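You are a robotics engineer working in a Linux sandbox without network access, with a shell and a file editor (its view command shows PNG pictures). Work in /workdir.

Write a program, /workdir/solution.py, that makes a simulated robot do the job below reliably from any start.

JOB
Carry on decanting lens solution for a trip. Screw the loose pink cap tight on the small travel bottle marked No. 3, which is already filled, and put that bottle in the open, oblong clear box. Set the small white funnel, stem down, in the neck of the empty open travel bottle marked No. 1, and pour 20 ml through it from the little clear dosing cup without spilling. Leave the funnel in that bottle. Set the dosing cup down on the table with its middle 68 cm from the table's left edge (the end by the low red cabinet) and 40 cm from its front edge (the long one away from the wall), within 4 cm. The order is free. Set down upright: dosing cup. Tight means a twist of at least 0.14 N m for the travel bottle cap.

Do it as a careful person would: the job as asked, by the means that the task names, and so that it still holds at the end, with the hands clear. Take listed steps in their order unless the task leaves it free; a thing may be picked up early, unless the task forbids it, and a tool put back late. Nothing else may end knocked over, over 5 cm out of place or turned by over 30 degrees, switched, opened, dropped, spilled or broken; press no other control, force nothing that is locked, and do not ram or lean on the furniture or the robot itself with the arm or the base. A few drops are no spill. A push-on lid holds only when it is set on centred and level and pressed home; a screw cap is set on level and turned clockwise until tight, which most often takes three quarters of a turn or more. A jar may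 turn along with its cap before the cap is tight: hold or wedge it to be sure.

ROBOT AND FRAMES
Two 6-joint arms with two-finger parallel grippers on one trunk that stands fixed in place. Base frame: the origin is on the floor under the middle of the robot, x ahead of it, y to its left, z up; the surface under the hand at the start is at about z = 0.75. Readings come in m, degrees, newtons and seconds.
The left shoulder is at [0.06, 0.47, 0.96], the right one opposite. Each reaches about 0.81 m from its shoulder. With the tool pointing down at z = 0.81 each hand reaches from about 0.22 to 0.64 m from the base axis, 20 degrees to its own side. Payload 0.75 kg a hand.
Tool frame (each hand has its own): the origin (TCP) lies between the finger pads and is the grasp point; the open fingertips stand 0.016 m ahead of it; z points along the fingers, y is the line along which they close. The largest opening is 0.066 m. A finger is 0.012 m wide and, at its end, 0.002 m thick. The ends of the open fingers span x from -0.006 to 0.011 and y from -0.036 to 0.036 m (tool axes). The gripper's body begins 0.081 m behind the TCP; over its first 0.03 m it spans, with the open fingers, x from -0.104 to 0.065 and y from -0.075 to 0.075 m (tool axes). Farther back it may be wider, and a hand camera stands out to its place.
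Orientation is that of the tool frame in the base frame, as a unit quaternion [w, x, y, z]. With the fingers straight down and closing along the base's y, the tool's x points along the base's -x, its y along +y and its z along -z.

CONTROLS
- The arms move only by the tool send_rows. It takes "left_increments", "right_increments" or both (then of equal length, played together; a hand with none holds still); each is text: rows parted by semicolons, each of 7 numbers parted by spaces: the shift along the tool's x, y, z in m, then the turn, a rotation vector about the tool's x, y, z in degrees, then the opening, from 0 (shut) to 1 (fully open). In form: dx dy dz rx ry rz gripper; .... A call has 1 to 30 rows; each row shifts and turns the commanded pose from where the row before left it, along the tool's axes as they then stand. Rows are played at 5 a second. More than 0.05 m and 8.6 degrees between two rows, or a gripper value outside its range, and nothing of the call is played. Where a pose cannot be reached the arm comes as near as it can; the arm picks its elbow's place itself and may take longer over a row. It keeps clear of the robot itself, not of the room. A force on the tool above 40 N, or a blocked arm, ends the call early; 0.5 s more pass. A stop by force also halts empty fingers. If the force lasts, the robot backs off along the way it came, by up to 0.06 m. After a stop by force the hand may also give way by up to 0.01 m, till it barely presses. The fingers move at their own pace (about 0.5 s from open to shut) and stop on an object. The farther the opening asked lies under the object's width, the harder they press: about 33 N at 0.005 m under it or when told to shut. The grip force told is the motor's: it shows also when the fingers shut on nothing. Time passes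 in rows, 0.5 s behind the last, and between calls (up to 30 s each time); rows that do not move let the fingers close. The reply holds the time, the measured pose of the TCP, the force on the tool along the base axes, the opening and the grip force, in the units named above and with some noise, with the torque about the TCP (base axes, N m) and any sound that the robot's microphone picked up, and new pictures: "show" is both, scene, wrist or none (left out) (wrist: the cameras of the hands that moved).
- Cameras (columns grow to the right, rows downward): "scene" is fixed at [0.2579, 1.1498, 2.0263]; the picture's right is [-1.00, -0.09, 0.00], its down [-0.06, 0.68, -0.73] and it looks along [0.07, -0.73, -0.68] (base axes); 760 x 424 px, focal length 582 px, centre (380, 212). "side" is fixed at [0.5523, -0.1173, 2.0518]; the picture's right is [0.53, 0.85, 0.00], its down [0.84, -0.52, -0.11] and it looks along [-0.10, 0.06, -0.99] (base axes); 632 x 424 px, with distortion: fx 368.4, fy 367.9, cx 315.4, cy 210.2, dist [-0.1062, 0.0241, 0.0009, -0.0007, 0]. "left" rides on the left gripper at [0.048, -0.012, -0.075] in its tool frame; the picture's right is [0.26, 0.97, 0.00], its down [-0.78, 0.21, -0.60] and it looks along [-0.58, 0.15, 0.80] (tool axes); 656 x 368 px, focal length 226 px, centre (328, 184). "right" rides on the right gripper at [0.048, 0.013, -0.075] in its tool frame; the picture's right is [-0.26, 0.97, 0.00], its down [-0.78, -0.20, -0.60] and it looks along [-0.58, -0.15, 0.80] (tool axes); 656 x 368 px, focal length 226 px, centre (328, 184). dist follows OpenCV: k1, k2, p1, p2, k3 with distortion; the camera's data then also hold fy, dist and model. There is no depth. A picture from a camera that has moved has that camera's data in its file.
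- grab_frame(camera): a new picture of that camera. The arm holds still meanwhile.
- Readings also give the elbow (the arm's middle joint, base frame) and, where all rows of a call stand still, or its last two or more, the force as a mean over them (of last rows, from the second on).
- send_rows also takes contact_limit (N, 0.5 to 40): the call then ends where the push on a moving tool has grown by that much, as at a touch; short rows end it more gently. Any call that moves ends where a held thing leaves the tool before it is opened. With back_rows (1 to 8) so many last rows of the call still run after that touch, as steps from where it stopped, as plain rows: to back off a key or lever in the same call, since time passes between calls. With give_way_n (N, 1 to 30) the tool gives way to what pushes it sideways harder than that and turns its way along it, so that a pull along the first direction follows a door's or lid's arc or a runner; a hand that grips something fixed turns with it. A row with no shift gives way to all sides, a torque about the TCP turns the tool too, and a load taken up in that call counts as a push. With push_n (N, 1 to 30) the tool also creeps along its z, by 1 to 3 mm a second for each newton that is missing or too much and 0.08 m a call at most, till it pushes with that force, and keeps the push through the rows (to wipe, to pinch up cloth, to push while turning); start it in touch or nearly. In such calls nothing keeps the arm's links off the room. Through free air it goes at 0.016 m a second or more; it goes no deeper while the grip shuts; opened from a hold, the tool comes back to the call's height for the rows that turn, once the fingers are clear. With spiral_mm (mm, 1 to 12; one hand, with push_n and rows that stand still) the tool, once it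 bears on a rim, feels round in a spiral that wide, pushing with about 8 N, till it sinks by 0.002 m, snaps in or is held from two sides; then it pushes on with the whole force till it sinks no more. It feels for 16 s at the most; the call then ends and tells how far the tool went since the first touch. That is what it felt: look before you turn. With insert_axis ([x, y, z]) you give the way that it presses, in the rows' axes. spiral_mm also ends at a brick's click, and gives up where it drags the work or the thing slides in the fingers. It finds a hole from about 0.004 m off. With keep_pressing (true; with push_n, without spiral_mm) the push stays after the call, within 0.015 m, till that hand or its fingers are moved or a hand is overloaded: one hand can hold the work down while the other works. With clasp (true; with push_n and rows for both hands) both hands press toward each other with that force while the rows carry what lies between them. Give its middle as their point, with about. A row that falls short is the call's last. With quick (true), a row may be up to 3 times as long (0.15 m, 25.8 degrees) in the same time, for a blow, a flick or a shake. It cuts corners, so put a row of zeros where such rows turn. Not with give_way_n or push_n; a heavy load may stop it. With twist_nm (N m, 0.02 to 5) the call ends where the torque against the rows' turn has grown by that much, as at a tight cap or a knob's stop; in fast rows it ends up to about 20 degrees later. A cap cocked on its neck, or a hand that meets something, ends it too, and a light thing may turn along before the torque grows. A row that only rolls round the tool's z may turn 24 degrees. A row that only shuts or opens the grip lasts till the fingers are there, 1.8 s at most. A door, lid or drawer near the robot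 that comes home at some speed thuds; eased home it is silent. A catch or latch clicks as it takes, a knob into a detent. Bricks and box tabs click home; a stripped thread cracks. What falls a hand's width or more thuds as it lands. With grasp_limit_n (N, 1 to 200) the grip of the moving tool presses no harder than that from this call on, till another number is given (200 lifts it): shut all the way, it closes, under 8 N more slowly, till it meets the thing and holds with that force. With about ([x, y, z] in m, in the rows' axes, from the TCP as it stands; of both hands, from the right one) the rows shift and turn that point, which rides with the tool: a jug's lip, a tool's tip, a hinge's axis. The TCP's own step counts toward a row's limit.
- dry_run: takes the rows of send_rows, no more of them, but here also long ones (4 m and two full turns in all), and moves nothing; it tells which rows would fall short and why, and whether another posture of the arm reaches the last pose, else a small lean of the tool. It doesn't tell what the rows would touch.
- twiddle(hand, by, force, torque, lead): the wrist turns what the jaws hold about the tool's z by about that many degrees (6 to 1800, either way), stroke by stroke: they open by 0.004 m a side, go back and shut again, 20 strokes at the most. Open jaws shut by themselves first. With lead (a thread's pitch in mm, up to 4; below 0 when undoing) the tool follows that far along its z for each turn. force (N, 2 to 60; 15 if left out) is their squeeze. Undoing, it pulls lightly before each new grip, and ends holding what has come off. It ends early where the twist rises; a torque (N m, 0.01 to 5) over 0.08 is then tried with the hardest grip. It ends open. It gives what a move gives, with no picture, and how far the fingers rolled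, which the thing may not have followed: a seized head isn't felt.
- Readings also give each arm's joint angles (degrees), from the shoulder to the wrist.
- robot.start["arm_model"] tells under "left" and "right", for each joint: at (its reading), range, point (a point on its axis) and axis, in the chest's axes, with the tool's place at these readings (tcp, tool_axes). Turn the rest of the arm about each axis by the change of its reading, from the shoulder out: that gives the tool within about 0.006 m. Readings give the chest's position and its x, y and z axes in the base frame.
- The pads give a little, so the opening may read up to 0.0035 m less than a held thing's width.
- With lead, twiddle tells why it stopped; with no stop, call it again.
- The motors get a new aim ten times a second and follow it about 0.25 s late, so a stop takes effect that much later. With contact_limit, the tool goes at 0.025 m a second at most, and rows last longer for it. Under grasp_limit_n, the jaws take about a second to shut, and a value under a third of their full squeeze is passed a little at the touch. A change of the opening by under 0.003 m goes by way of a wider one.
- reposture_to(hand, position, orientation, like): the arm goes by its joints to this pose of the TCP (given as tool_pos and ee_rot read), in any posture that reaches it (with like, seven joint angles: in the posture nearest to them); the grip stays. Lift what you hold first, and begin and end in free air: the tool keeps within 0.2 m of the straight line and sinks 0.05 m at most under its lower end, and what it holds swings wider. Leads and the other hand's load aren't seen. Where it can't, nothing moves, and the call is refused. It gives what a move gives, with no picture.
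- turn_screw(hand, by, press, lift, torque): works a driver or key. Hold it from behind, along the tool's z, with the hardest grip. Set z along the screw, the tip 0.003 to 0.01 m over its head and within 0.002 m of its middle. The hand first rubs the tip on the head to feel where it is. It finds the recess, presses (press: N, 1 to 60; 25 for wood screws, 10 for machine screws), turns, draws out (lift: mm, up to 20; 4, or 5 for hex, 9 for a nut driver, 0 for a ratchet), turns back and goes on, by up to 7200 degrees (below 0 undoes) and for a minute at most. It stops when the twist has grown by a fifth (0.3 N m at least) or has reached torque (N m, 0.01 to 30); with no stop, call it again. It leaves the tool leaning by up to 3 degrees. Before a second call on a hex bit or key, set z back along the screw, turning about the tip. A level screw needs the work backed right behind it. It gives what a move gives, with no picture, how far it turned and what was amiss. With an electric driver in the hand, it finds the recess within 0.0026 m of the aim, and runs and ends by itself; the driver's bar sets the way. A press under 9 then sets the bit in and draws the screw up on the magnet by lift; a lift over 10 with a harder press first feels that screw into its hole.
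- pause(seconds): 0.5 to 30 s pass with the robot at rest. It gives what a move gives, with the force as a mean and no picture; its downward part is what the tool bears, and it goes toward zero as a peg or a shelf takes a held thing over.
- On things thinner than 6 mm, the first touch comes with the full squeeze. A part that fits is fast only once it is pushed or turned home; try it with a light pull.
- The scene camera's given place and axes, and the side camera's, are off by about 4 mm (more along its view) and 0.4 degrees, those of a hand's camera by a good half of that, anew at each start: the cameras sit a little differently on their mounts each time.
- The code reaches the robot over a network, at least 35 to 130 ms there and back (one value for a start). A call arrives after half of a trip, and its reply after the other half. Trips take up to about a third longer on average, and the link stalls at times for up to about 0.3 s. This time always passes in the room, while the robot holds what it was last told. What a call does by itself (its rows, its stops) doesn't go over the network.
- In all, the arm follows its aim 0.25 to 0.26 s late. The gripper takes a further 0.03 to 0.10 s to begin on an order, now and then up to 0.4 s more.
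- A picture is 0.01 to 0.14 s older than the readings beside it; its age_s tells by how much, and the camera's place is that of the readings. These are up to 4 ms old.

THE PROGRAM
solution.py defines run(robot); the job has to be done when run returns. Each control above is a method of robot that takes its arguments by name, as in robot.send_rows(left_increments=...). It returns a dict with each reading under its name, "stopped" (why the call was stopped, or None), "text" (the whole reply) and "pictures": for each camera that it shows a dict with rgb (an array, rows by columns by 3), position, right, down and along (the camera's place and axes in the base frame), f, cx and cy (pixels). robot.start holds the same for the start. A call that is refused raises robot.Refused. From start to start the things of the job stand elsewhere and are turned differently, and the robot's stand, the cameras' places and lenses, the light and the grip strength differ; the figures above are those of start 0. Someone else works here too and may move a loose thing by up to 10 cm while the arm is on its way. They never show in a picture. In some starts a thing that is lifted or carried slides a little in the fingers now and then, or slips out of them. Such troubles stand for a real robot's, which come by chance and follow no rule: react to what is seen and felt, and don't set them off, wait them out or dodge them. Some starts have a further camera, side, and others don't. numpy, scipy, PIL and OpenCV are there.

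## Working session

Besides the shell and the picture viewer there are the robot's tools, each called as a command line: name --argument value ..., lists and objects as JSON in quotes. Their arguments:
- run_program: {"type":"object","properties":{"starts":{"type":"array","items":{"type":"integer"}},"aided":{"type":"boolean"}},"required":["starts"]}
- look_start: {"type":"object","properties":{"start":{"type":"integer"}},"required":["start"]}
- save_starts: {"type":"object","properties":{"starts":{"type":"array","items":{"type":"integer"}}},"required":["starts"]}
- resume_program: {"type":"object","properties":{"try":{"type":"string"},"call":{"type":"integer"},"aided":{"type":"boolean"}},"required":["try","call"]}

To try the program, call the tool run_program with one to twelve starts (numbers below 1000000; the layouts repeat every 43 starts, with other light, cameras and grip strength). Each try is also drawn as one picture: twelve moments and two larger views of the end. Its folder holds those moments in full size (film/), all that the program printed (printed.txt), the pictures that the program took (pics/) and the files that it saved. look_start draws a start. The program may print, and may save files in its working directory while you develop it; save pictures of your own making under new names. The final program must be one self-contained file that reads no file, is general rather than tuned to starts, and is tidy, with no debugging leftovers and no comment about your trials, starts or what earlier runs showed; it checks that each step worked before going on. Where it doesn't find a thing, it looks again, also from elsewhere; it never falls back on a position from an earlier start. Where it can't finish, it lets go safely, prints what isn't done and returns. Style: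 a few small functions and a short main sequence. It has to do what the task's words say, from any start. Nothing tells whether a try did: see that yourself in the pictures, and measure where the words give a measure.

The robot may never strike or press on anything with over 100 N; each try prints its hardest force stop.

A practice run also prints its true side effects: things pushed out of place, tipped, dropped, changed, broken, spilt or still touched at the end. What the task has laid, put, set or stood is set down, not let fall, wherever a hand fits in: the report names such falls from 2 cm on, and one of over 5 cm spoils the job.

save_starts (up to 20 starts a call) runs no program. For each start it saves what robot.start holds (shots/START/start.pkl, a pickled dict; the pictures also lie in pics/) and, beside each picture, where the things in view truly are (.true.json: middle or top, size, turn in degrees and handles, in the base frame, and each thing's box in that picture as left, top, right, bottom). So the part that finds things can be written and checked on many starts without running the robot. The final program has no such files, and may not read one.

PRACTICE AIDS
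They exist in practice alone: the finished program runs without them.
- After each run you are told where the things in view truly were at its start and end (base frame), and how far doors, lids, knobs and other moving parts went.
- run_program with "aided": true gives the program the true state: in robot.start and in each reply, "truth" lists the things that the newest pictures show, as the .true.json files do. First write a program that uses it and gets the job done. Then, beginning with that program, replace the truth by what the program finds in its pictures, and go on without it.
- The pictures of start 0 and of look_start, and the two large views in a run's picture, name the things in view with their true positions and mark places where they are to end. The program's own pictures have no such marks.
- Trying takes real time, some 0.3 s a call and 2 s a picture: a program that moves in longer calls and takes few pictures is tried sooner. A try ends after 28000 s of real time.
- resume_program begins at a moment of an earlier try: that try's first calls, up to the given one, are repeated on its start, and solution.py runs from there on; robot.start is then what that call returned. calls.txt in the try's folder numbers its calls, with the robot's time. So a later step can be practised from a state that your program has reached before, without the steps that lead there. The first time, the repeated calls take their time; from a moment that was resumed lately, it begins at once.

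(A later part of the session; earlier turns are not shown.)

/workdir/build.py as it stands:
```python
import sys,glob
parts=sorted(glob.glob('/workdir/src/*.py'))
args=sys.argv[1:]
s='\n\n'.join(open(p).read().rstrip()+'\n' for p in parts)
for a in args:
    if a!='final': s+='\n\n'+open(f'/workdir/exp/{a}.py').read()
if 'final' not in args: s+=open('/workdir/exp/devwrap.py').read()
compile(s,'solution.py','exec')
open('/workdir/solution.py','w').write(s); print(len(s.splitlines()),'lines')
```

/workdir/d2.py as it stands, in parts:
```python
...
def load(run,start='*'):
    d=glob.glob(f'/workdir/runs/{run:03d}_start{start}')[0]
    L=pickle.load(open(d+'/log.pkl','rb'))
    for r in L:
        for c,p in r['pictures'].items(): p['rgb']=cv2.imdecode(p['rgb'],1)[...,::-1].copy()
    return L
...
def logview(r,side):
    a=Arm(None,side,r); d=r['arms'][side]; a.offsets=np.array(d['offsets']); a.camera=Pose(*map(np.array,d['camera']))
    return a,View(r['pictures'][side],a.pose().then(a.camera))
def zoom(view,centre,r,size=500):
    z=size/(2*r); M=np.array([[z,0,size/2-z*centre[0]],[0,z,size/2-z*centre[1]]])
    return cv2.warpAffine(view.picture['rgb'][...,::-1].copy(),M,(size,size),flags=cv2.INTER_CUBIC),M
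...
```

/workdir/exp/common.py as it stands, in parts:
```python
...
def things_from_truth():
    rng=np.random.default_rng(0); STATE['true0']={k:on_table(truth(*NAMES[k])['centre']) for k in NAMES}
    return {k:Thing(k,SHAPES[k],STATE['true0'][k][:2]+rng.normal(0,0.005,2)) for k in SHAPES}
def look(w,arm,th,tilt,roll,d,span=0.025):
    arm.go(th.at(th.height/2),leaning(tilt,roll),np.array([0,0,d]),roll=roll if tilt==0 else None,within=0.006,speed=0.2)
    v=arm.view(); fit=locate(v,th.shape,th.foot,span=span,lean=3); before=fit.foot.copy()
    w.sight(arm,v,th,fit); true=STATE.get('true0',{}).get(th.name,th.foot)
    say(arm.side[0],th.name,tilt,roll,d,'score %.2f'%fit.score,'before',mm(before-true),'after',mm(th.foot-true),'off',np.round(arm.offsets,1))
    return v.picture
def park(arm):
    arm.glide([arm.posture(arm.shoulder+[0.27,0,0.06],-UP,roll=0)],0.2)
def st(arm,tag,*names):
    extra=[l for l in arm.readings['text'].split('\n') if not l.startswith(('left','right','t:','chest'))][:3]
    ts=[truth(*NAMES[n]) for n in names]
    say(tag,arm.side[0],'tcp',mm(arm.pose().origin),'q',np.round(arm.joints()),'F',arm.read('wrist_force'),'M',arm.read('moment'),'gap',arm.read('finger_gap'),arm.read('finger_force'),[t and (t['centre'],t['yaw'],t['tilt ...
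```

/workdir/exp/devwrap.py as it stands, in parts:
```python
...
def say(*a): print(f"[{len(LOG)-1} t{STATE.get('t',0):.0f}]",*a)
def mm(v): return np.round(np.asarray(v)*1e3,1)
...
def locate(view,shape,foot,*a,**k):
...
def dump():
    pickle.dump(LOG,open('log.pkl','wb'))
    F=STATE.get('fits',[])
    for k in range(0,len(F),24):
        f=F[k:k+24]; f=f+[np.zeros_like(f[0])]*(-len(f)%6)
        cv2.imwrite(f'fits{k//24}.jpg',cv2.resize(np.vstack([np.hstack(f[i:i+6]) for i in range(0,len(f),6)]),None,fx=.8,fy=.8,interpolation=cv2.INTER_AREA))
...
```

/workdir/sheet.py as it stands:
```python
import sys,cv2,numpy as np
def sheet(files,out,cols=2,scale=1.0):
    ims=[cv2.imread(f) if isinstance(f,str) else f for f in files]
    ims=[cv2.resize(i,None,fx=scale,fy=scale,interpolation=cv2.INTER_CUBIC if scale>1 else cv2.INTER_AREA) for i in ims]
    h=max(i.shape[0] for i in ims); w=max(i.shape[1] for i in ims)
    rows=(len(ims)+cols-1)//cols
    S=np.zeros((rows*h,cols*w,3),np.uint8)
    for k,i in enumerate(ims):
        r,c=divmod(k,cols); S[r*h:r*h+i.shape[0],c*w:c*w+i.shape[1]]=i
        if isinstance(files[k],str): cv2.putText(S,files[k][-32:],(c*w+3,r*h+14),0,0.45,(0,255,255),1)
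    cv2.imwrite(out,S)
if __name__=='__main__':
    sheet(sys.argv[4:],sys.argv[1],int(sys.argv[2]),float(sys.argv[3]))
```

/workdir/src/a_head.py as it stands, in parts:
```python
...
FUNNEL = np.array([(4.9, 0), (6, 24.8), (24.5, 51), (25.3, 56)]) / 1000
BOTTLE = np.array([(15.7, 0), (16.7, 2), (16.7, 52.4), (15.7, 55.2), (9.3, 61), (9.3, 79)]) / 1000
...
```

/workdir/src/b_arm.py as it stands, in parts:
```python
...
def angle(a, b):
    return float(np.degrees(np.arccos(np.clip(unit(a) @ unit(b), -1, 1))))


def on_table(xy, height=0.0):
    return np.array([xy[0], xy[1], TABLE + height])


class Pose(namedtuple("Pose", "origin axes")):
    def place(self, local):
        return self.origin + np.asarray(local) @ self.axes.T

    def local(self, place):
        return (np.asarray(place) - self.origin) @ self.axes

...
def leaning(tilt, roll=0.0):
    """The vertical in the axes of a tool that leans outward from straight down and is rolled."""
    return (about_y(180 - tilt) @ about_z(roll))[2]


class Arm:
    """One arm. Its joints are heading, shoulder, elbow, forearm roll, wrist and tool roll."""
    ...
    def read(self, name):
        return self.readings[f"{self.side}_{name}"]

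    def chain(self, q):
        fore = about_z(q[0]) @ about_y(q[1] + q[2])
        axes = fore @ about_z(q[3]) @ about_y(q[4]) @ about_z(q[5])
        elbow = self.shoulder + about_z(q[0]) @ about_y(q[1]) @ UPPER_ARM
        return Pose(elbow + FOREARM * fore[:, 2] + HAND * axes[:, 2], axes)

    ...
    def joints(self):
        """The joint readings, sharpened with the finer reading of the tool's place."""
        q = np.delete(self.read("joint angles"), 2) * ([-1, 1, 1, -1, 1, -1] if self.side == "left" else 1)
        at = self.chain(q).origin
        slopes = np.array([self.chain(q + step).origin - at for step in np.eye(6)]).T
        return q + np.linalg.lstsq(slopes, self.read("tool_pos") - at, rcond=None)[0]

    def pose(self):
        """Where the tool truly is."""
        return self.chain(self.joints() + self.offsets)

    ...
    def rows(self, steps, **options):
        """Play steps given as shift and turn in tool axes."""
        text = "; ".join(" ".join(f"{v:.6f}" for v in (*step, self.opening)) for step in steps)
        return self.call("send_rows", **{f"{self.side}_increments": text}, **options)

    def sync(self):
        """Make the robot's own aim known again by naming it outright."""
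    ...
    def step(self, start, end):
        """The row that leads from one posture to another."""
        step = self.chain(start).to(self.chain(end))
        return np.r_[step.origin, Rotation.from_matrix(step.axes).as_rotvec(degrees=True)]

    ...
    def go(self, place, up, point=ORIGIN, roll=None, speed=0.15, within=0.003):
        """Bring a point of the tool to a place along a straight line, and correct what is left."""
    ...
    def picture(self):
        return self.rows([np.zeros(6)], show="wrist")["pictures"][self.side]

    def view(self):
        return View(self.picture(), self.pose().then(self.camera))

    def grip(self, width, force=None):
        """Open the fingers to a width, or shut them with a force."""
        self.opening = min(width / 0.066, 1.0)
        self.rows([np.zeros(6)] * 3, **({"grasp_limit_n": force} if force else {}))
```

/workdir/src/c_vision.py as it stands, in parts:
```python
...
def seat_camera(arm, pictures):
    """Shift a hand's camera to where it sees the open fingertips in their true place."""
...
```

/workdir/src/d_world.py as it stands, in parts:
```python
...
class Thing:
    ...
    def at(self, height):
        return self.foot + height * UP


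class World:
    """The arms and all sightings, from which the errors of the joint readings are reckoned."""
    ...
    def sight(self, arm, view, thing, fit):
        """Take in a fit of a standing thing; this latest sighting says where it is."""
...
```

View /workdir/v/a.png

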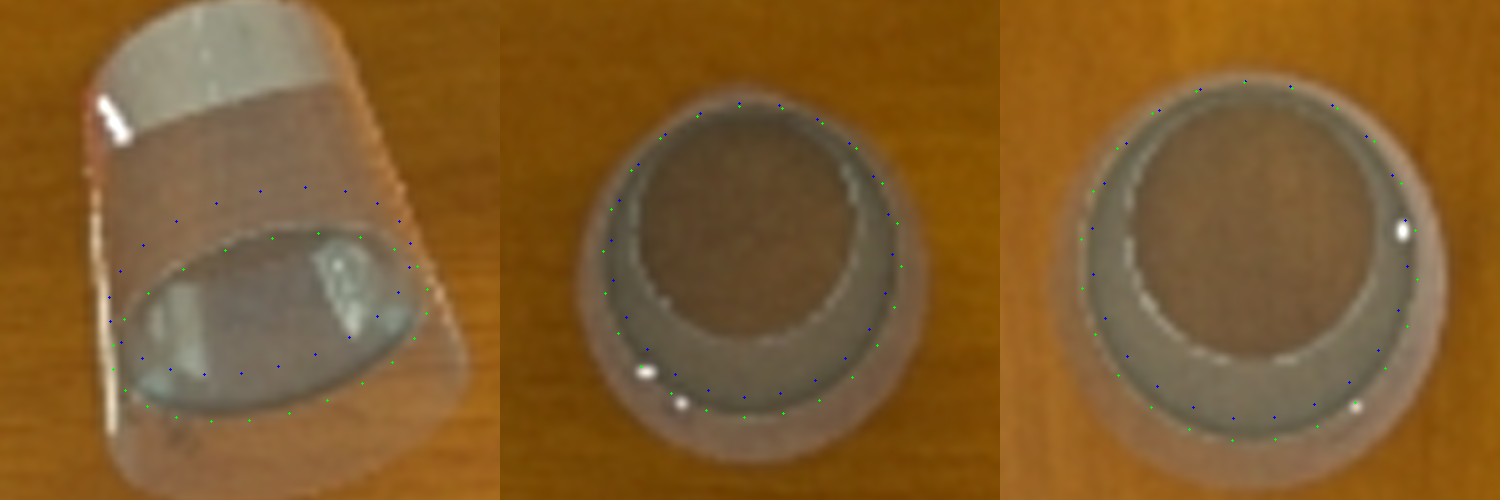

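```bash
cd /workdir && cat > exp/e7.py <<'EOF'
def run(robot):
    w=World(robot); T=things_from_truth(); L,R=w.arms
    for a in w.arms: a.sync(); park(a)
    pics=[look(w,R,T['cup'],0,0,0.16),look(w,R,T['cup'],0,90,0.14),look(w,R,T['b1'],0,0,0.14),look(w,R,T['b1'],40,0,0.14),look(w,R,T['funnel'],40,0,0.14)]
    seat_camera(R,pics)
    f,b,cup=T['funnel'],T['b1'],T['cup']; up=leaning(38)
    look(w,R,f,38,0,0.08,0.01)
    R.go(f.at(0.053),up,np.array([0,0,0.03]),speed=0.05,within=0.001)
    R.go(f.at(0.053),up,np.array([0,0,0.002]),speed=0.04,within=0.001)
    v=R.view(); fit=locate(v,FUNNEL,f.foot,span=0.006); say('rim in tool',mm(R.pose().local(fit.foot+0.053*fit.axis)),fit.score)
    R.grip(0,7); R.rows([np.zeros(6)]*5); R.picture(); st(R,'shut','funnel')
    held=R.pose().local(fit.foot)
    R.go(f.at(0.11),up,held,speed=0.08)
    def in_hand(shape,held,up):
        v=R.view(); p=R.pose(); fit=locate(v,shape,p.place(held),p.axes@up,span=0.006,lean=6); h,u=p.local(fit.foot),fit.axis@p.axes
        say('in hand',mm(h-held),'%.1f deg, score %.2f'%(angle(u,up),fit.score)); return h,u
    held,up=in_hand(FUNNEL,held,up); st(R,'up','funnel')
    for h in (0.11,0.092):
        R.go(b.at(h),up,held,within=0.002); v=R.view(); fit=locate(v,BOTTLE,b.foot,span=0.02); w.sight(R,v,b,fit); say('b1',mm(b.foot-STATE['true0']['b1']),fit.score)
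    held,up=in_hand(FUNNEL,held,up)
    R.go(b.at(0.084),up,held,speed=0.04,within=0.001); R.picture(); st(R,'over','funnel','b1')
    for h in (0.072,0.062,0.054):
        R.go(b.at(h),up,held,speed=0.03,within=0.002); R.picture(); st(R,'down','funnel','b1')
    R.grip(0.066); R.picture(); st(R,'open','funnel','b1')
    R.go(R.pose().origin+[0,0,0.05],up,speed=0.08); v=R.view(); st(R,'clear','funnel','b1')
    fit=locate(v,FUNNEL[1:],b.at(0.053),span=0.01,lean=8); say('funnel',mm(fit.foot-b.foot),fit.axis,fit.score)
    rim=fit.foot+0.056*fit.axis
    look(w,R,cup,35,0,0.14); look(w,R,cup,55,0,0.06,0.01); up=leaning(55)
    R.go(cup.at(0.025),up,np.array([0,0,0.002]),speed=0.04,within=0.0015); R.picture()
    held=R.pose().local(cup.foot); up=R.pose().axes[2]; held[1]=0; up[1]=0
    R.grip(0,12); R.rows([np.zeros(6)]*5); R.picture(); st(R,'shut','cup')
    R.go(cup.at(0.13),up,held,speed=0.08); R.picture(); st(R,'up','cup')
    say('held',held.tolist(),up.tolist(),rim.tolist())
    d=np.array([0,1.,0]); lip=held+0.041*up+0.020*d
    R.go(rim+[0,0,0.06],up,lip,speed=0.08); R.picture(); st(R,'over','cup')
    for al in (20,30,36,42,48,54,60,66,72,78,86,95):
        a=np.radians(al); R.go(rim+[0,0,np.interp(al,[20,35,70],[0.05,0.036,0.026])],np.cos(a)*up-np.sin(a)*d,lip,speed=0.04); R.rows([np.zeros(6)]*5,show='wrist'); st(R,al,'cup')
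        if al in (48,72): robot.grab_frame(camera='scene')
EOF
python3 build.py common e7
```

```text
601 lines
```

run_program --starts '[2]' --aided true

```text
start 2: the program ran to its end; ended at 182 s after 95 calls; force stops 0; side effects: dosing cup tipped; spilled 20 ml or g; dosing cup is still touched; something was spilt; picture: runs/014_start2/film.png
truly, at the start (base frame, m): travel bottle middle [0.449, 0.245, 0.79], turned -10.0 degrees; travel box middle [0.594, 0.001, 0.78], turned -56.0 degrees; small funnel middle [0.381, 0.113, 0.778], turned -109.0 degrees; travel bottle middle [0.404, -0.084, 0.79], turned -156.0 degrees; dosing cup middle [0.467, -0.336, 0.771], turned 48.0 degrees; table top [0.615, -0.02, 0.75], turned -90.0 degrees; travel bottle cap middle [0.33, 0.19, 0.761], turned -90.0 degrees
truly, at the end (base frame, m): travel bottle middle [0.449, 0.245, 0.79], turned -10.0 degrees; travel box middle [0.594, 0.001, 0.78], turned -56.0 degrees; small funnel middle [0.276, -0.175, 0.765], turned -101.0 degrees; travel bottle middle [0.405, -0.084, 0.79], turned -156.0 degrees; dosing cup middle [0.418, -0.098, 0.911], turned 78.0 degrees; table top [0.615, -0.02, 0.75], turned -90.0 degrees; travel bottle cap middle [0.33, 0.19, 0.761], turned -90.0 degrees; lid middle [0.83, -0.15, 0.768], turned -90.0 degrees
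6  907.3] q [ 20.   3. 139.   0. -18.  -2.] F [0.6, -1.8, -8.2] M [-0.22, 0.4, 0.08] gap 0.0341 9.2 [([0.466, -0.335, 0.901], 49.0, 0)] 
[67 t120] held [0.020808326642947683, 0.0, 0.01604080758282787] [-0.8192582648825452, 0.0, -0.5734245112203521] [0.39705283872630537, -0.09350898057751207, 0.8617474150405573]
[69 t126] over r tcp [ 409.1 -108.9  908.1] q [ 47.  14. 122.   1. -12.  -2.] F [-11.1, -10.2, 1.8] M [0.27, -0.19, -0.08] gap 0.0341 9.7 [([0.411, -0.11, 0.902], 76.0, 0)] 
[71 t134] 20 r tcp [ 419.1 -106.9  907.3] q [ 47.  15. 122.   1. -16. -26.] F [-3.6, -6.3, 5.4] M [-0.35, 0.25, 0.08] gap 0.0341 10.3 [([0.424, -0.109, 0.901], 87.0, 20)] 
[73 t140] 30 r tcp [ 416.6 -105.6  897. ] q [ 47.  17. 123.  -0. -22. -36.] F [1.1, 3.1, 5.4] M [-0.28, 0.22, -0.01] gap 0.0335 10.0 [([0.421, -0.107, 0.893], 95.0, 27)] 
[75 t144] 36 r tcp [ 420.3 -104.3  897.8] q [ 47.  18. 123.   1. -25. -44.] F [2.6, 1.7, 5.7] M [-0.39, 0.23, 0.09] gap 0.0335 9.8 [([0.425, -0.106, 0.894], 96.0, 34)] 
[77 t148] 42 r tcp [ 420.7 -103.7  898.4] q [ 47.  19. 124.   0. -30. -48.] F [2.4, 1.8, 6.5] M [-0.33, 0.24, 0.08] gap 0.0335 9.9 [([0.426, -0.106, 0.895], 97.0, 39)] 
[79 t152] 48 r tcp [ 419.9 -102.8  899.6] q [ 47.  20. 125.   0. -34. -55.] F [2.2, 2.8, 6.7] M [-0.24, 0.33, -0.09] gap 0.0335 10.4 [([0.426, -0.105, 0.897], 97.0, 46)] 
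[82 t156] 54 r tcp [ 420.2 -102.   898. ] q [ 47.  21. 126.   0. -38. -60.] F [0.1, 0.5, 6.5] M [-0.2, 0.27, -0.03] gap 0.0335 9.4 [([0.426, -0.104, 0.895], 97.0, 52)] 
[84 t161] 60 r tcp [419.7 -99.9 902. ] q [ 47.  22. 126.   0. -43. -66.] F [1.5, 2.8, 6.4] M [-0.28, 0.36, -0.1] gap 0.0335 9.9 [([0.426, -0.102, 0.9], 96.0, 58)] 
[86 t164] 66 r tcp [418.6 -99.7 901.1] q [ 47.  24. 127.   0. -49. -71.] F [2.8, 1.4, 6.9] M [-0.32, 0.27, 0.11] gap 0.0335 9.6 [([0.425, -0.102, 0.899], 94.0, 64)] 
[88 t168] 72 r tcp [417.7 -99.2 901.6] q [ 48.  25. 128.   0. -54. -76.] F [2.3, 1.7, 6.2] M [-0.29, 0.25, 0.11] gap 0.0335 9.7 [([0.425, -0.101, 0.9], 92.0, 70)] 
[91 t173] 78 r tcp [414.8 -98.4 903.4] q [ 48.  27. 128.  -0. -60. -81.] F [0.7, 2.2, 4.4] M [-0.05, 0.13, -0.03] gap 0.0335 9.7 [([0.422, -0.1, 0.903], 89.0, 76)] 
[93 t177] 86 r tcp [413.5 -98.1 906.9] q [ 48.  29. 128.   0. -66. -88.] F [3.7, 2.0, 4.4] M [-0.19, 0.19, 0.12] gap 0.0335 10.6 [([0.421, -0.1, 0.907], 84.0, 84)] 
[95 t182] 95 r tcp [410.2 -96.4 910.7] q [ 48.  32. 128.   0. -75. -95.] F [-4.2, -7.1, 9.0] M [-0.28, 0.28, 0.09] gap 0.0335 9.7 [([0.418, -0.098, 0.911], 78.0, 93)]
```

```bash
cd /workdir && sed -n 6,26p runs/014_start2/printed.txt | cut -c1-330; python3 - <<'EOF'
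from d2 import *
L=load(14); ims=[]
idx=[i for i,r in enumerate(L) if 'right' in r['pictures'] and 22<i<60]
print(idx)
for i in idx[:12]:
    im=L[i]['pictures']['right']['rgb'][:260,170:530,::-1].copy(); cv2.putText(im,str(i),(3,14),0,0.5,(255,255,255),1); ims.append(im)
cv2.imwrite('v/a.png',np.vstack([np.hstack(ims[k:k+4]) for k in (0,4,8)]))
EOF
```

```text
[17 t38] r funnel 38 0 0.08 score 0.70 before [-1.9  1.2 -0.9] after [-1.8  0.5 -0. ] off [-0.9  0.2  0.1  1.4  1.1  0.1]
[20 t44] rim in tool [0.4 0.8 1.9] 0.5725119985433248
[23 t49] shut r tcp [379.4 112.5 804.9] q [62. 52. 65. -1. 24. -2.] F [-7.4, -12.3, 5.3] M [-0.25, 0.06, 0.02] gap 0.0473 6.8 [([0.382, 0.113, 0.778], -109.0, 0)] 
[26 t54] in hand [-3.8  3.1  0.3] 6.0 deg, score 0.50
[26 t54] up r tcp [378.3 112.8 916.6] q [62. 43. 59.  0. 39. -2.] F [0.5, -0.9, -9.3] M [0.28, -0.08, -0.01] gap 0.0463 6.4 [([0.378, 0.116, 0.892], -107.0, 6)] 
[31 t62] b1 [-0.1  0.3 -1.1] 0.5965901186268445
[33 t64] b1 [-1.5 -0.4  0. ] 0.5707430244737705
[34 t65] in hand [-0.1  0.   0.6] 0.3 deg, score 0.66
[36 t68] over r tcp [402.6 -84.4 886.9] q [ 49.  20. 104.   0.  22.  -9.] F [3.6, 3.0, 5.6] M [-0.3, 0.31, 0.02] gap 0.0463 6.1 [([0.404, -0.084, 0.862], -114.0, 1), ([0.404, -0.084, 0.79], -156.0, 0)] 
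[42 t76] down r tcp [402.8 -85.2 873.1] q [ 49.  21. 105.  -0.  20.  -8.] F [10.6, 11.1, -5.4] M [0.28, -0.17, -0.06] gap 0.0436 4.8 [([0.407, -0.084, 0.859], -112.0, 7), ([0.404, -0.084, 0.79], -156.0, 0)] 
[46 t83] down r tcp [403.  -83.5 866.1] q [ 49.  22. 105.   1.  19.  -9.] F [-9.3, -10.4, 4.1] M [0.11, -0.19, 0.04] gap 0.0423 5.4 [([0.408, -0.082, 0.858], -112.0, 9), ([0.405, -0.084, 0.79], -156.0, 1)] 
[48 t86] down r tcp [401.9 -84.9 856.5] q [ 49.  23. 106.  -1.  17.  -7.] F [0.5, -0.5, 6.0] M [0.02, 0.07, -0.08] gap 0.0406 5.4 [([0.408, -0.082, 0.858], -111.0, 12), ([0.406, -0.083, 0.79], -156.0, 2)] 
[50 t89] open r tcp [401.4 -85.5 853.2] q [ 49.  23. 106.  -1.  17.  -7.] F [-1.0, -2.8, 3.0] M [0.29, -0.15, -0.06] gap 0.0657 0.0 [([0.276, -0.175, 0.765], -101.0, 70), ([0.405, -0.084, 0.79], -156.0, 0)] 
[53 t93] clear r tcp [401.6 -85.2 903.9] q [ 49.  18. 103.  -0.  25.  -9.] F [2.5, 2.5, -5.8] M [-0.39, 0.22, 0.05] gap 0.0657 0.1 [([0.276, -0.175, 0.765], -101.0, 70), ([0.405, -0.084, 0.79], -156.0, 0)] 
[53 t93] funnel [-5.9 -9.3 55.7] [0.008  0.0033 1.    ] 0.074633469402578
[56 t98] r cup 35 0 0.14 score 0.81 before [-1.5 -1.3 -0.3] after [-2.3 -1.4 -0.2] off [-0.9  0.1  0.2  1.5  1.   0.4]
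[58 t102] r cup 55 0 0.06 score 0.56 before [-4.9 -0.2  1. ] after [-3.5 -0.7  0.2] off [-1.   0.1  0.1  1.7  1.3  0.4]
[64 t113] shut r tcp [ 463.4 -334.9  777.3] q [ 20.  31. 138.   1. -46.  -1.] F [-3.0, -2.2, 6.6] M [-0.1, 0.34, 0.12] gap 0.0341 10.1 [([0.467, -0.335, 0.771], 48.0, 0)] 
[67 t120] up r tcp [ 462.8 -335.6  907.3] q [ 20.   3. 139.   0. -18.  -2.] F [0.6, -1.8, -8.2] M [-0.22, 0.4, 0.08] gap 0.0341 9.2 [([0.466, -0.335, 0.901], 49.0, 0)] 
[67 t120] held [0.020808326642947683, 0.0, 0.01604080758282787] [-0.8192582648825452, 0.0, -0.5734245112203521] [0.39705283872630537, -0.09350898057751207, 0.8617474150405573]
[69 t126] over r tcp [ 409.1 -108.9  908.1] q [ 47.  14. 122.   1. -12.  -2.] F [-11.1, -10.2, 1.8] M [0.27, -0.19, -0.08] gap 0.0341 9.7 [([0.411, -0.11, 0.902], 76.0, 0)] 
[23, 26, 31, 33, 34, 36, 42, 46, 48, 50, 53, 56, 58]
```

View /workdir/v/a.png

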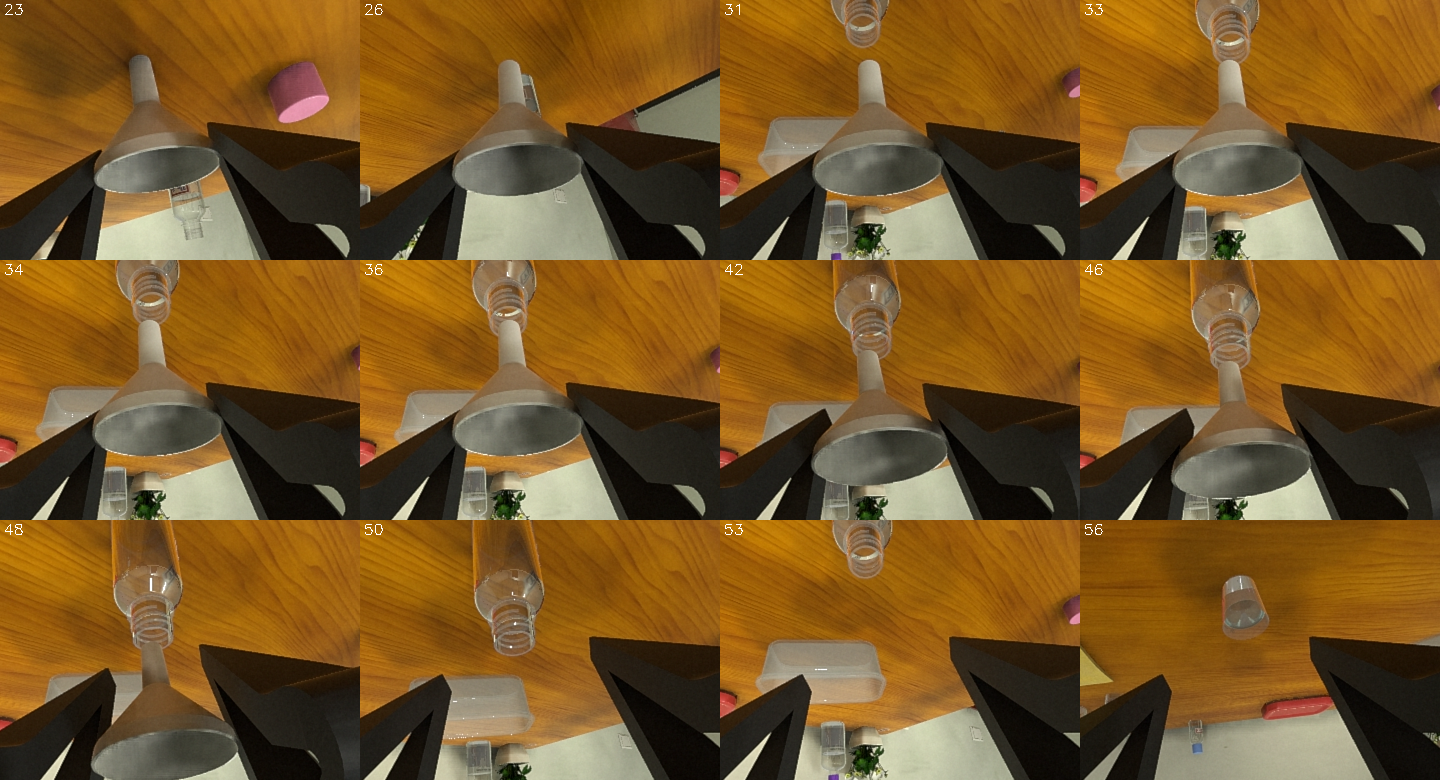

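```bash
cd /workdir && python3 - <<'EOF'
from d2 import *
L=load(14)
for i in range(30,49):
    r=L[i]; a=Arm(None,'right',dict(r,pictures=L[0]['pictures'])); a.offsets=np.array(L[40]['arms']['right']['offsets'])
    aim=np.array(r['arms']['right']['aim'])
    print(i,r['t'],'tcp',mm(a.pose().origin),'aim',mm(a.chain(aim+a.offsets).origin),'q',a.joints().round(2),'lag',(aim-a.joints()).round(2),r['right_finger_gap'])
ims=[]
for i in (36,42,50):
    a,v=logview(L[i],'right'); ims.append(zoom(v,(320,70),45)[0])
cv2.imwrite('v/a.png',np.hstack(ims))
EOF
```

```text
30 61.4 tcp [401.7 -84.2 912.2] aim [401.8 -85.1 913. ] q [ 49.19  17.17 102.25  -0.5   26.53  -7.7 ] lag [-0.17 -0.11 -0.08  0.5   0.38 -0.67] 0.0463
31 62.2 tcp [401.6 -84.4 911.8] aim [401.8 -85.1 913. ] q [ 49.18  17.18 102.3   -0.5   26.51  -7.7 ] lag [-0.16 -0.12 -0.13  0.5   0.41 -0.67] 0.0463
32 63.5 tcp [405.9 -83.6 894. ] aim [407.2 -83.5 896.4] q [ 48.83  19.51 102.46  -0.09  24.25  -9.1 ] lag [-0.11 -0.29  0.28  0.09 -0.78 -0.17] 0.0463
33 64.4 tcp [405.8 -83.8 893.6] aim [407.2 -83.5 896.4] q [ 48.83  19.53 102.51  -0.1   24.22  -9.1 ] lag [-0.1  -0.31  0.23  0.1  -0.75 -0.17] 0.0463
34 65.3 tcp [405.7 -84.  893.2] aim [407.2 -83.5 896.4] q [ 48.82  19.54 102.58  -0.1   24.15  -9.1 ] lag [-0.1  -0.32  0.16  0.1  -0.69 -0.17] 0.0463
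35 67.0 tcp [402.8 -84.3 887.3] aim [403.7 -82.8 891. ] q [ 48.99  19.58 104.26   0.4   21.53  -9.2 ] lag [ 0.1  -0.31 -0.03 -0.4  -0.39  0.65] 0.0463
36 67.8 tcp [402.6 -84.4 886.9] aim [403.7 -82.8 891. ] q [ 48.99  19.6  104.28   0.4   21.56  -9.2 ] lag [ 0.09 -0.33 -0.05 -0.4  -0.41  0.65] 0.0463
37 69.2 tcp [404.  -83.  882.8] aim [404.1 -82.4 880. ] q [ 49.09  20.12 104.77  -0.2   19.65  -7.9 ] lag [ 0.01  0.42 -0.09  0.2  -0.19 -0.18] 0.0463
38 70.7 tcp [401.8 -85.3 871.4] aim [404.  -86.3 872.1] q [ 49.05  21.29 104.78   0.11  20.14  -9.4 ] lag [-0.23  0.01 -0.14 -0.11  0.05  0.1 ] 0.0436
39 72.5 tcp [403.5 -86.  872. ] aim [407.6 -82.9 890.2] q [ 48.93  21.23 104.84  -0.4   19.83  -8.  ] lag [-0.17 -1.75 -0.25  0.4  -0.41 -0.23] 0.0436
40 74.1 tcp [405.2 -83.2 875.3] aim [409.9 -76.8 899.9] q [ 48.96  21.22 104.38  -0.09  19.65  -9.2 ] lag [ 0.08 -2.1  -0.8   0.09 -0.19 -0.16] 0.0436
41 75.5 tcp [403.  -85.1 873.1] aim [403.7 -83.  893.6] q [ 49.03  21.16 104.71  -0.3   20.01  -8.2 ] lag [ 0.05 -2.39  0.12  0.3   0.18 -0.29] 0.0436
42 76.3 tcp [402.8 -85.2 873.1] aim [403.7 -83.  893.6] q [ 49.04  21.13 104.74  -0.3   20.03  -8.2 ] lag [ 0.04 -2.36  0.08  0.3   0.16 -0.29] 0.0436
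43 78.2 tcp [402.5 -83.3 872.6] aim [404.4 -82.7 874.7] q [ 49.09  21.14 105.36   0.7   18.34 -10.3 ] lag [-0.02 -0.1  -0.06 -0.7  -0.42  0.92] 0.0436
44 80.3 tcp [405.4 -83.6 869. ] aim [409.7 -80.5 873.5] q [ 48.81  21.78 105.16   0.8   17.83  -8.3 ] lag [-0.02  0.11 -0.9  -0.8   0.02  0.94] 0.0429
45 82.6 tcp [402.9 -83.7 866. ] aim [404.6 -80.5 869.4] q [ 49.01  22.07 104.94   0.7   18.72  -9.  ] lag [ 0.18  0.03 -0.62 -0.7   0.06  0.86] 0.0423
46 83.4 tcp [403.  -83.5 866.1] aim [404.6 -80.5 869.4] q [ 49.02  22.08 104.91   0.7   18.71  -9.  ] lag [ 0.18  0.02 -0.59 -0.7   0.08  0.86] 0.0423
47 85.5 tcp [402.  -84.8 856.7] aim [401.7 -84.  856.6] q [ 49.18  22.89 105.88  -0.5   16.75  -7.1 ] lag [ 0.02  0.05 -0.    0.5  -0.18 -0.29] 0.0406
48 86.4 tcp [401.9 -84.9 856.5] aim [401.7 -84.  856.6] q [ 49.18  22.9  105.89  -0.5   16.76  -7.1 ] lag [ 0.02  0.04 -0.02  0.5  -0.18 -0.29] 0.0406
```

View /workdir/v/a.png

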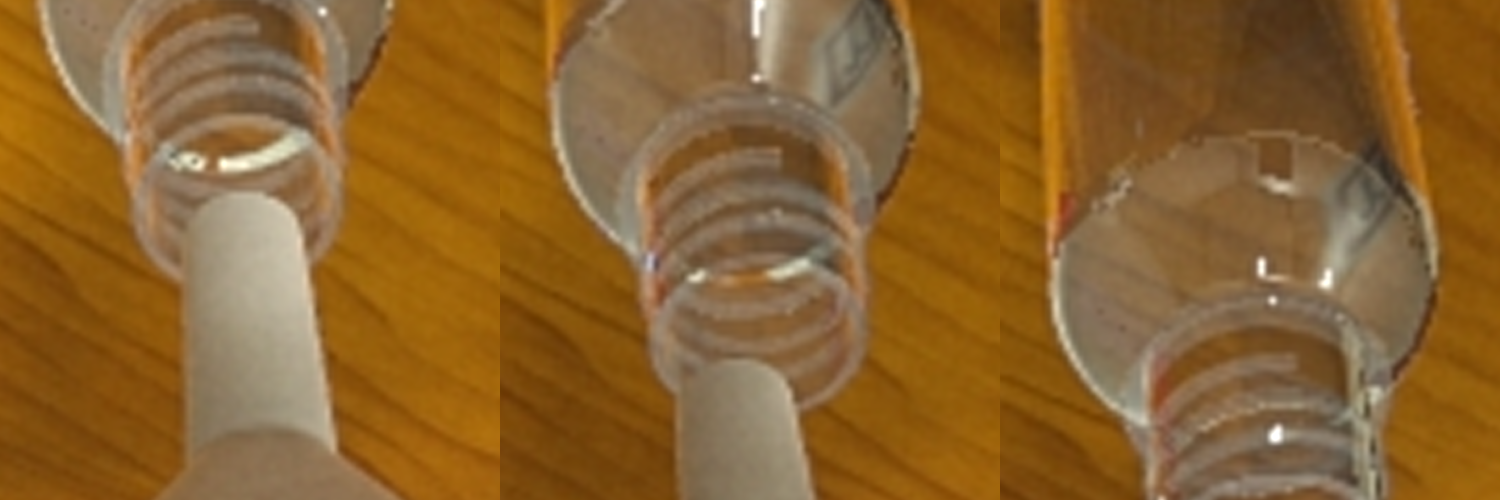

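```bash
cd /workdir && cat > exp/e8.py <<'EOF'
def run(robot):
    w=World(robot); L,R=w.arms
    for a in w.arms: a.sync(); park(a)
    R.go(np.array([0.40,-0.085,0.93]),leaning(38,-8),within=1)
    out=[]
    def move(j,d,rest=1):
        q=R.aim.copy(); q[j]+=d
        R.rows([R.step(R.aim,q)]+[np.zeros(6)]*rest); R.aim=q; out.append((j,d,q.copy(),R.joints(),R.read('tool_pos')))
    for j,s in ((0,0.06),(1,0.3),(2,0.15),(3,0.15),(4,0.12),(5,0.15)):
        move(j,10*s)
        for k in range(4): move(j,s)
        for k in range(14): move(j,-s)
        for k in range(14): move(j,s)
        move(j,-14*s)
    pickle.dump(out,open('out.pkl','wb'))
EOF
python3 build.py common e8
```

```text
578 lines
```

run_program --starts '[2,5]'

```text
start 2: the program ran to its end; ended at 222 s after 209 calls; force stops 0; side effects: none; picture: runs/015_start2/film.png
truly, at the start (base frame, m): travel bottle middle [0.449, 0.245, 0.79], turned -10.0 degrees; travel box middle [0.594, 0.001, 0.78], turned -56.0 degrees; small funnel middle [0.381, 0.113, 0.778], turned -109.0 degrees; travel bottle middle [0.404, -0.084, 0.79], turned -156.0 degrees; dosing cup middle [0.467, -0.336, 0.771], turned 48.0 degrees; table top [0.615, -0.02, 0.75], turned -90.0 degrees; travel bottle cap middle [0.33, 0.19, 0.761], turned -90.0 degrees
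truly, at the end (base frame, m): travel bottle middle [0.449, 0.245, 0.79], turned -10.0 degrees; travel box middle [0.594, 0.001, 0.78], turned -56.0 degrees; small funnel middle [0.381, 0.113, 0.778], turned -109.0 degrees; travel bottle middle [0.404, -0.084, 0.79], turned -156.0 degrees; dosing cup middle [0.467, -0.336, 0.771], turned 48.0 degrees; table top [0.615, -0.02, 0.75], turned -90.0 degrees; travel bottle cap middle [0.33, 0.19, 0.761], turned -90.0 degrees

start 5: the program ran to its end; ended at 227 s after 209 calls; force stops 0; side effects: none; picture: runs/015_start5/film.png
truly, at the start (base frame, m): travel bottle middle [0.365, 0.043, 0.79], turned -173.0 degrees; travel box middle [0.594, 0.005, 0.78], turned 81.0 degrees; small funnel middle [0.285, 0.02, 0.778], turned -159.0 degrees; travel bottle middle [0.302, -0.207, 0.79], turned 29.0 degrees; dosing cup middle [0.395, -0.254, 0.771], turned -73.0 degrees; table top [0.565, -0.07, 0.75], turned -90.0 degrees; travel bottle cap middle [0.28, 0.14, 0.761], turned -90.0 degrees
truly, at the end (base frame, m): travel bottle middle [0.365, 0.043, 0.79], turned -173.0 degrees; travel box middle [0.594, 0.005, 0.78], turned 81.0 degrees; small funnel middle [0.285, 0.02, 0.778], turned -159.0 degrees; travel bottle middle [0.302, -0.207, 0.79], turned 29.0 degrees; dosing cup middle [0.395, -0.254, 0.771], turned -73.0 degrees; table top [0.565, -0.07, 0.75], turned -90.0 degrees; travel bottle cap middle [0.28, 0.14, 0.761], turned -90.0 degrees; travel bottle cap middle [0.78, -0.02, 0.761], turned -90.0 degrees; lid middle [0.78, -0.2, 0.768], turned -90.0 degrees
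```

```bash
cd /workdir && cat > plot.py <<'EOF'
import numpy as np,cv2
COL=[(0,0,255),(0,160,0),(255,0,0),(0,160,200),(200,0,200),(160,160,0),(0,0,0)]
def panel(series,title='',size=(420,300),ylim=None):
    W,H=size; im=np.full((H,W,3),255,np.uint8)
    xs=np.concatenate([np.asarray(s[0],float) for s in series]); ys=np.concatenate([np.asarray(s[1],float) for s in series])
    x0,x1=xs.min(),xs.max(); y0,y1=ylim or (ys.min(),ys.max()); y1+=1e-9; x1+=1e-9
    f=lambda x,y:(int(45+(x-x0)/(x1-x0)*(W-55)),int(H-20-(y-y0)/(y1-y0)*(H-40)))
    for y in np.linspace(y0,y1,5): cv2.line(im,f(x0,y),f(x1,y),(220,)*3); cv2.putText(im,'%.2f'%y,(1,f(x0,y)[1]+4),0,0.38,(0,0,0))
    if y0<0<y1: cv2.line(im,f(x0,0),f(x1,0),(150,)*3)
    for x in np.linspace(x0,x1,5): cv2.putText(im,'%.2f'%x,(f(x,y0)[0]-22,H-5),0,0.38,(0,0,0))
    for k,s in enumerate(series):
        P=[f(x,y) for x,y in zip(s[0],s[1])]
        if len(s)<3: cv2.polylines(im,[np.array(P)],False,COL[k%7],1)
        for p in P: cv2.circle(im,p,2,COL[k%7],-1)
    cv2.putText(im,title,(50,13),0,0.45,(0,0,0)); return im
def grid(ims,cols,out):
    ims=list(ims)+[np.full_like(ims[0],255)]*(-len(ims)%cols)
    cv2.imwrite(out,np.vstack([np.hstack(ims[i:i+cols]) for i in range(0,len(ims),cols)]))
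EOF
python3 - <<'EOF'
import pickle,numpy as np
from plot import *
ims=[]
for s in (2,5):
    o=pickle.load(open(f'runs/015_start{s}/out.pkl','rb'))
    for j in range(6):
        r=[x for x in o if x[0]==j]; A=np.array([x[2] for x in r]); Q=np.array([x[3] for x in r]); n=np.arange(len(r))
        ims.append(panel([(n,Q[:,k]-A[-1,k]) if k==j else (n,Q[:,k]-Q[0,k]) for k in range(6)]+[(n,A[:,j]-A[-1,j])],f'start {s} joint {j}',(480,260)))
grid(ims,3,'v/a.png')
EOF
```

```text
(no output)
```

View /workdir/v/a.png

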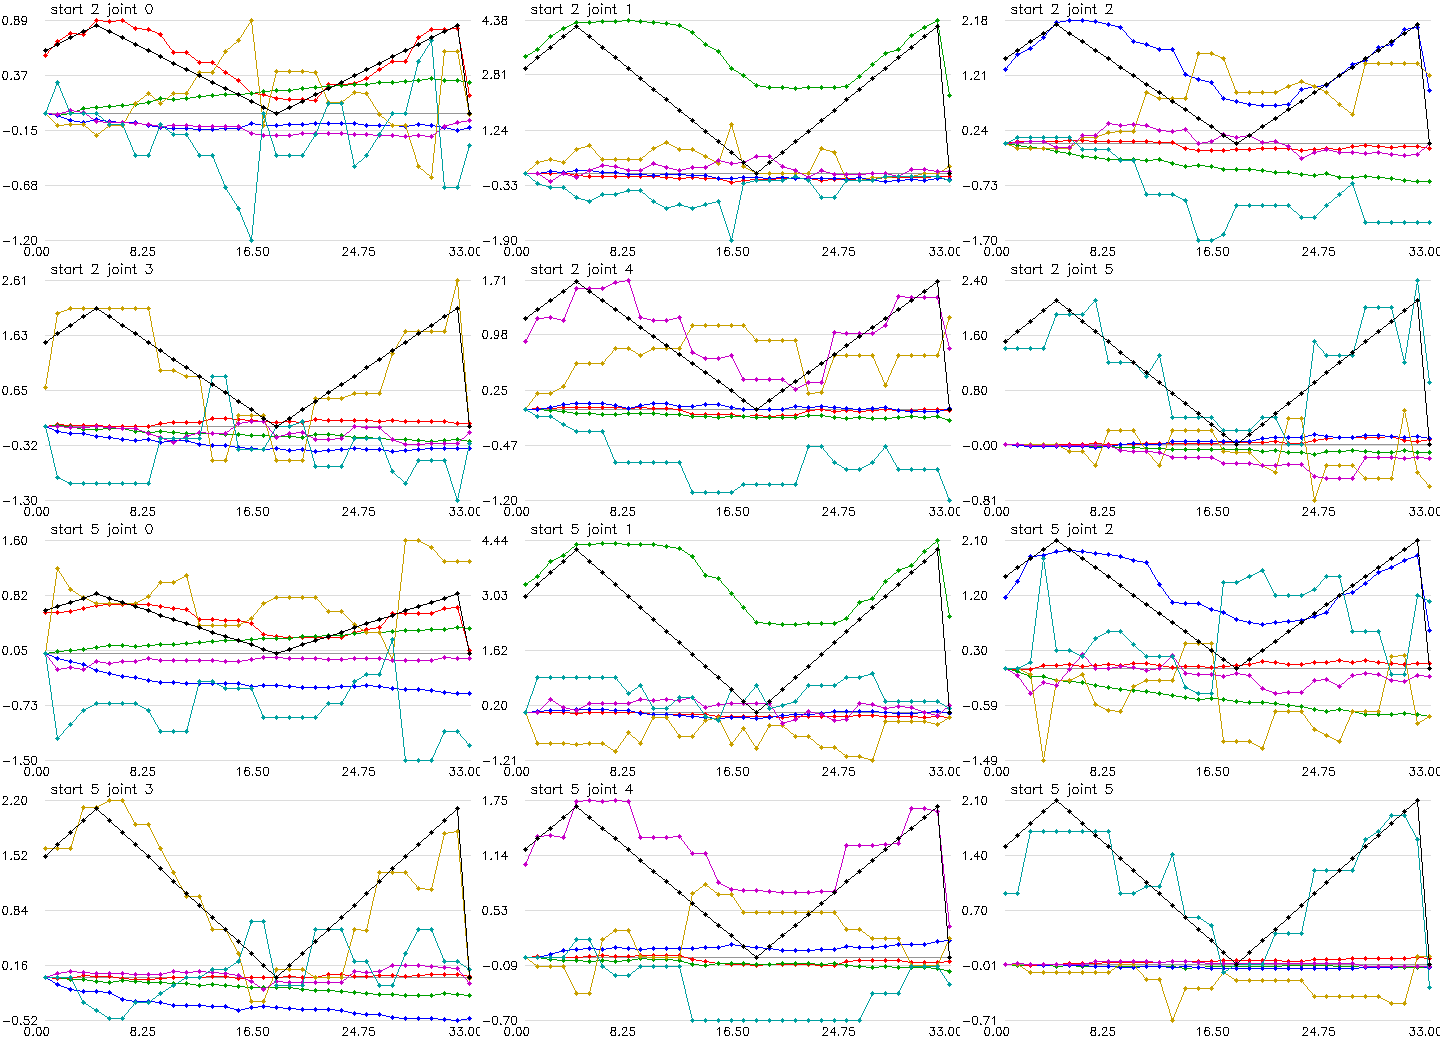

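```bash
cd /workdir && python3 - <<'EOF'
from d2 import *
L=load(14)
a,v=logview(L[36],'right'); p=a.pose()
f=locate(v,FUNNEL,on_table([.4025,-.0844],0.084),span=0.006,lean=6); held=p.local(f.foot); b=locate(v,BOTTLE,on_table([.4025,-.0844]),span=0.006,lean=1)
print(mm(held),f.score,mm(b.foot),b.score,mm(f.foot-b.foot-0.079*b.axis))
for i in range(32,40):
    r=L[i]; a2=Arm(None,'right',dict(r,pictures=L[0]['pictures'])); a2.offsets=a.offsets
    print(i,mm(a2.pose().place(held)-b.foot-0.079*b.axis))
# lag statistics in long moves
rows=[]
for run in (12,14,15):
  for st in (2,5):
    try: L=load(run,st)
    except Exception: continue
    for side in ('left','right'):
        prev=None
        for r in L[1:]:
            if r['call']!='send_rows' or side+'_increments' not in r['args'] or run==15 and r['t']>15: continue
            a=Arm(None,side,dict(r,pictures=L[0]['pictures'])); q=a.joints(); aim=np.array(r['arms'][side]['aim'])
            if prev is not None and 'push_n' not in r['args']: rows.append((side,st,q,q-prev,aim-q))
            prev=q
for side in ('left','right'):
  for j in range(6):
    for sg in (1,-1):
        x=np.array([r[4][j] for r in rows if r[0]==side and sg*r[3][j]>[.5,1,1,1,1,1][j]])
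        if len(x): print(side,j,sg,len(x),np.percentile(x,[10,50,90]).round(2),end=' | ')
    print()
EOF
```

```text
[29.6  3.9 44.8] 0.6071597661150623 [402.2 -84.8 750.4] 0.5919514145634964 [-0.1  0.3  3.7]
32 [ 2.9  0.3 10.8]
33 [ 2.8  0.1 10.4]
34 [ 2.7 -0.1 10. ]
35 [0.2 0.4 4.1]
36 [-0.1  0.3  3.7]
37 [ 1.7  2.4 -0.4]
38 [ -1.   -1.4 -11.9]
39 [  0.5  -1.6 -11.2]
left 0 1 3 [0.07 0.13 0.21] | left 0 -1 5 [-0.25 -0.1  -0.  ] | 
left 1 1 9 [-0.36 -0.07  0.17] | left 1 -1 4 [-2.44 -2.31 -1.87] | 
left 2 1 5 [-0.25  0.08  0.43] | left 2 -1 6 [-0.9  -0.53 -0.26] | 
left 3 -1 3 [-0.33 -0.07  1.19] | 
left 4 1 9 [-0.34 -0.14  0.13] | left 4 -1 9 [-0.52 -0.36 -0.09] | 
left 5 1 1 [-1.6 -1.6 -1.6] | left 5 -1 6 [-0.46 -0.18 -0.06] | 
right 0 1 17 [-0.06  0.08  0.14] | right 0 -1 7 [-0.22 -0.06  0.09] | 
right 1 1 32 [-0.31 -0.19 -0.06] | right 1 -1 10 [-2.83 -1.86 -1.4 ] | 
right 2 1 12 [-0.08  0.17  0.35] | right 2 -1 20 [-1.17 -0.99 -0.7 ] | 
right 3 1 4 [-0.9  -0.61 -0.24] | right 3 -1 5 [-0.12  0.2   0.51] | 
right 4 1 16 [-0.05  0.26  0.38] | right 4 -1 31 [-0.81 -0.42 -0.18] | 
right 5 1 11 [-0.48 -0.18  0.63] | right 5 -1 26 [-0.37  0.02  0.92] | 
```

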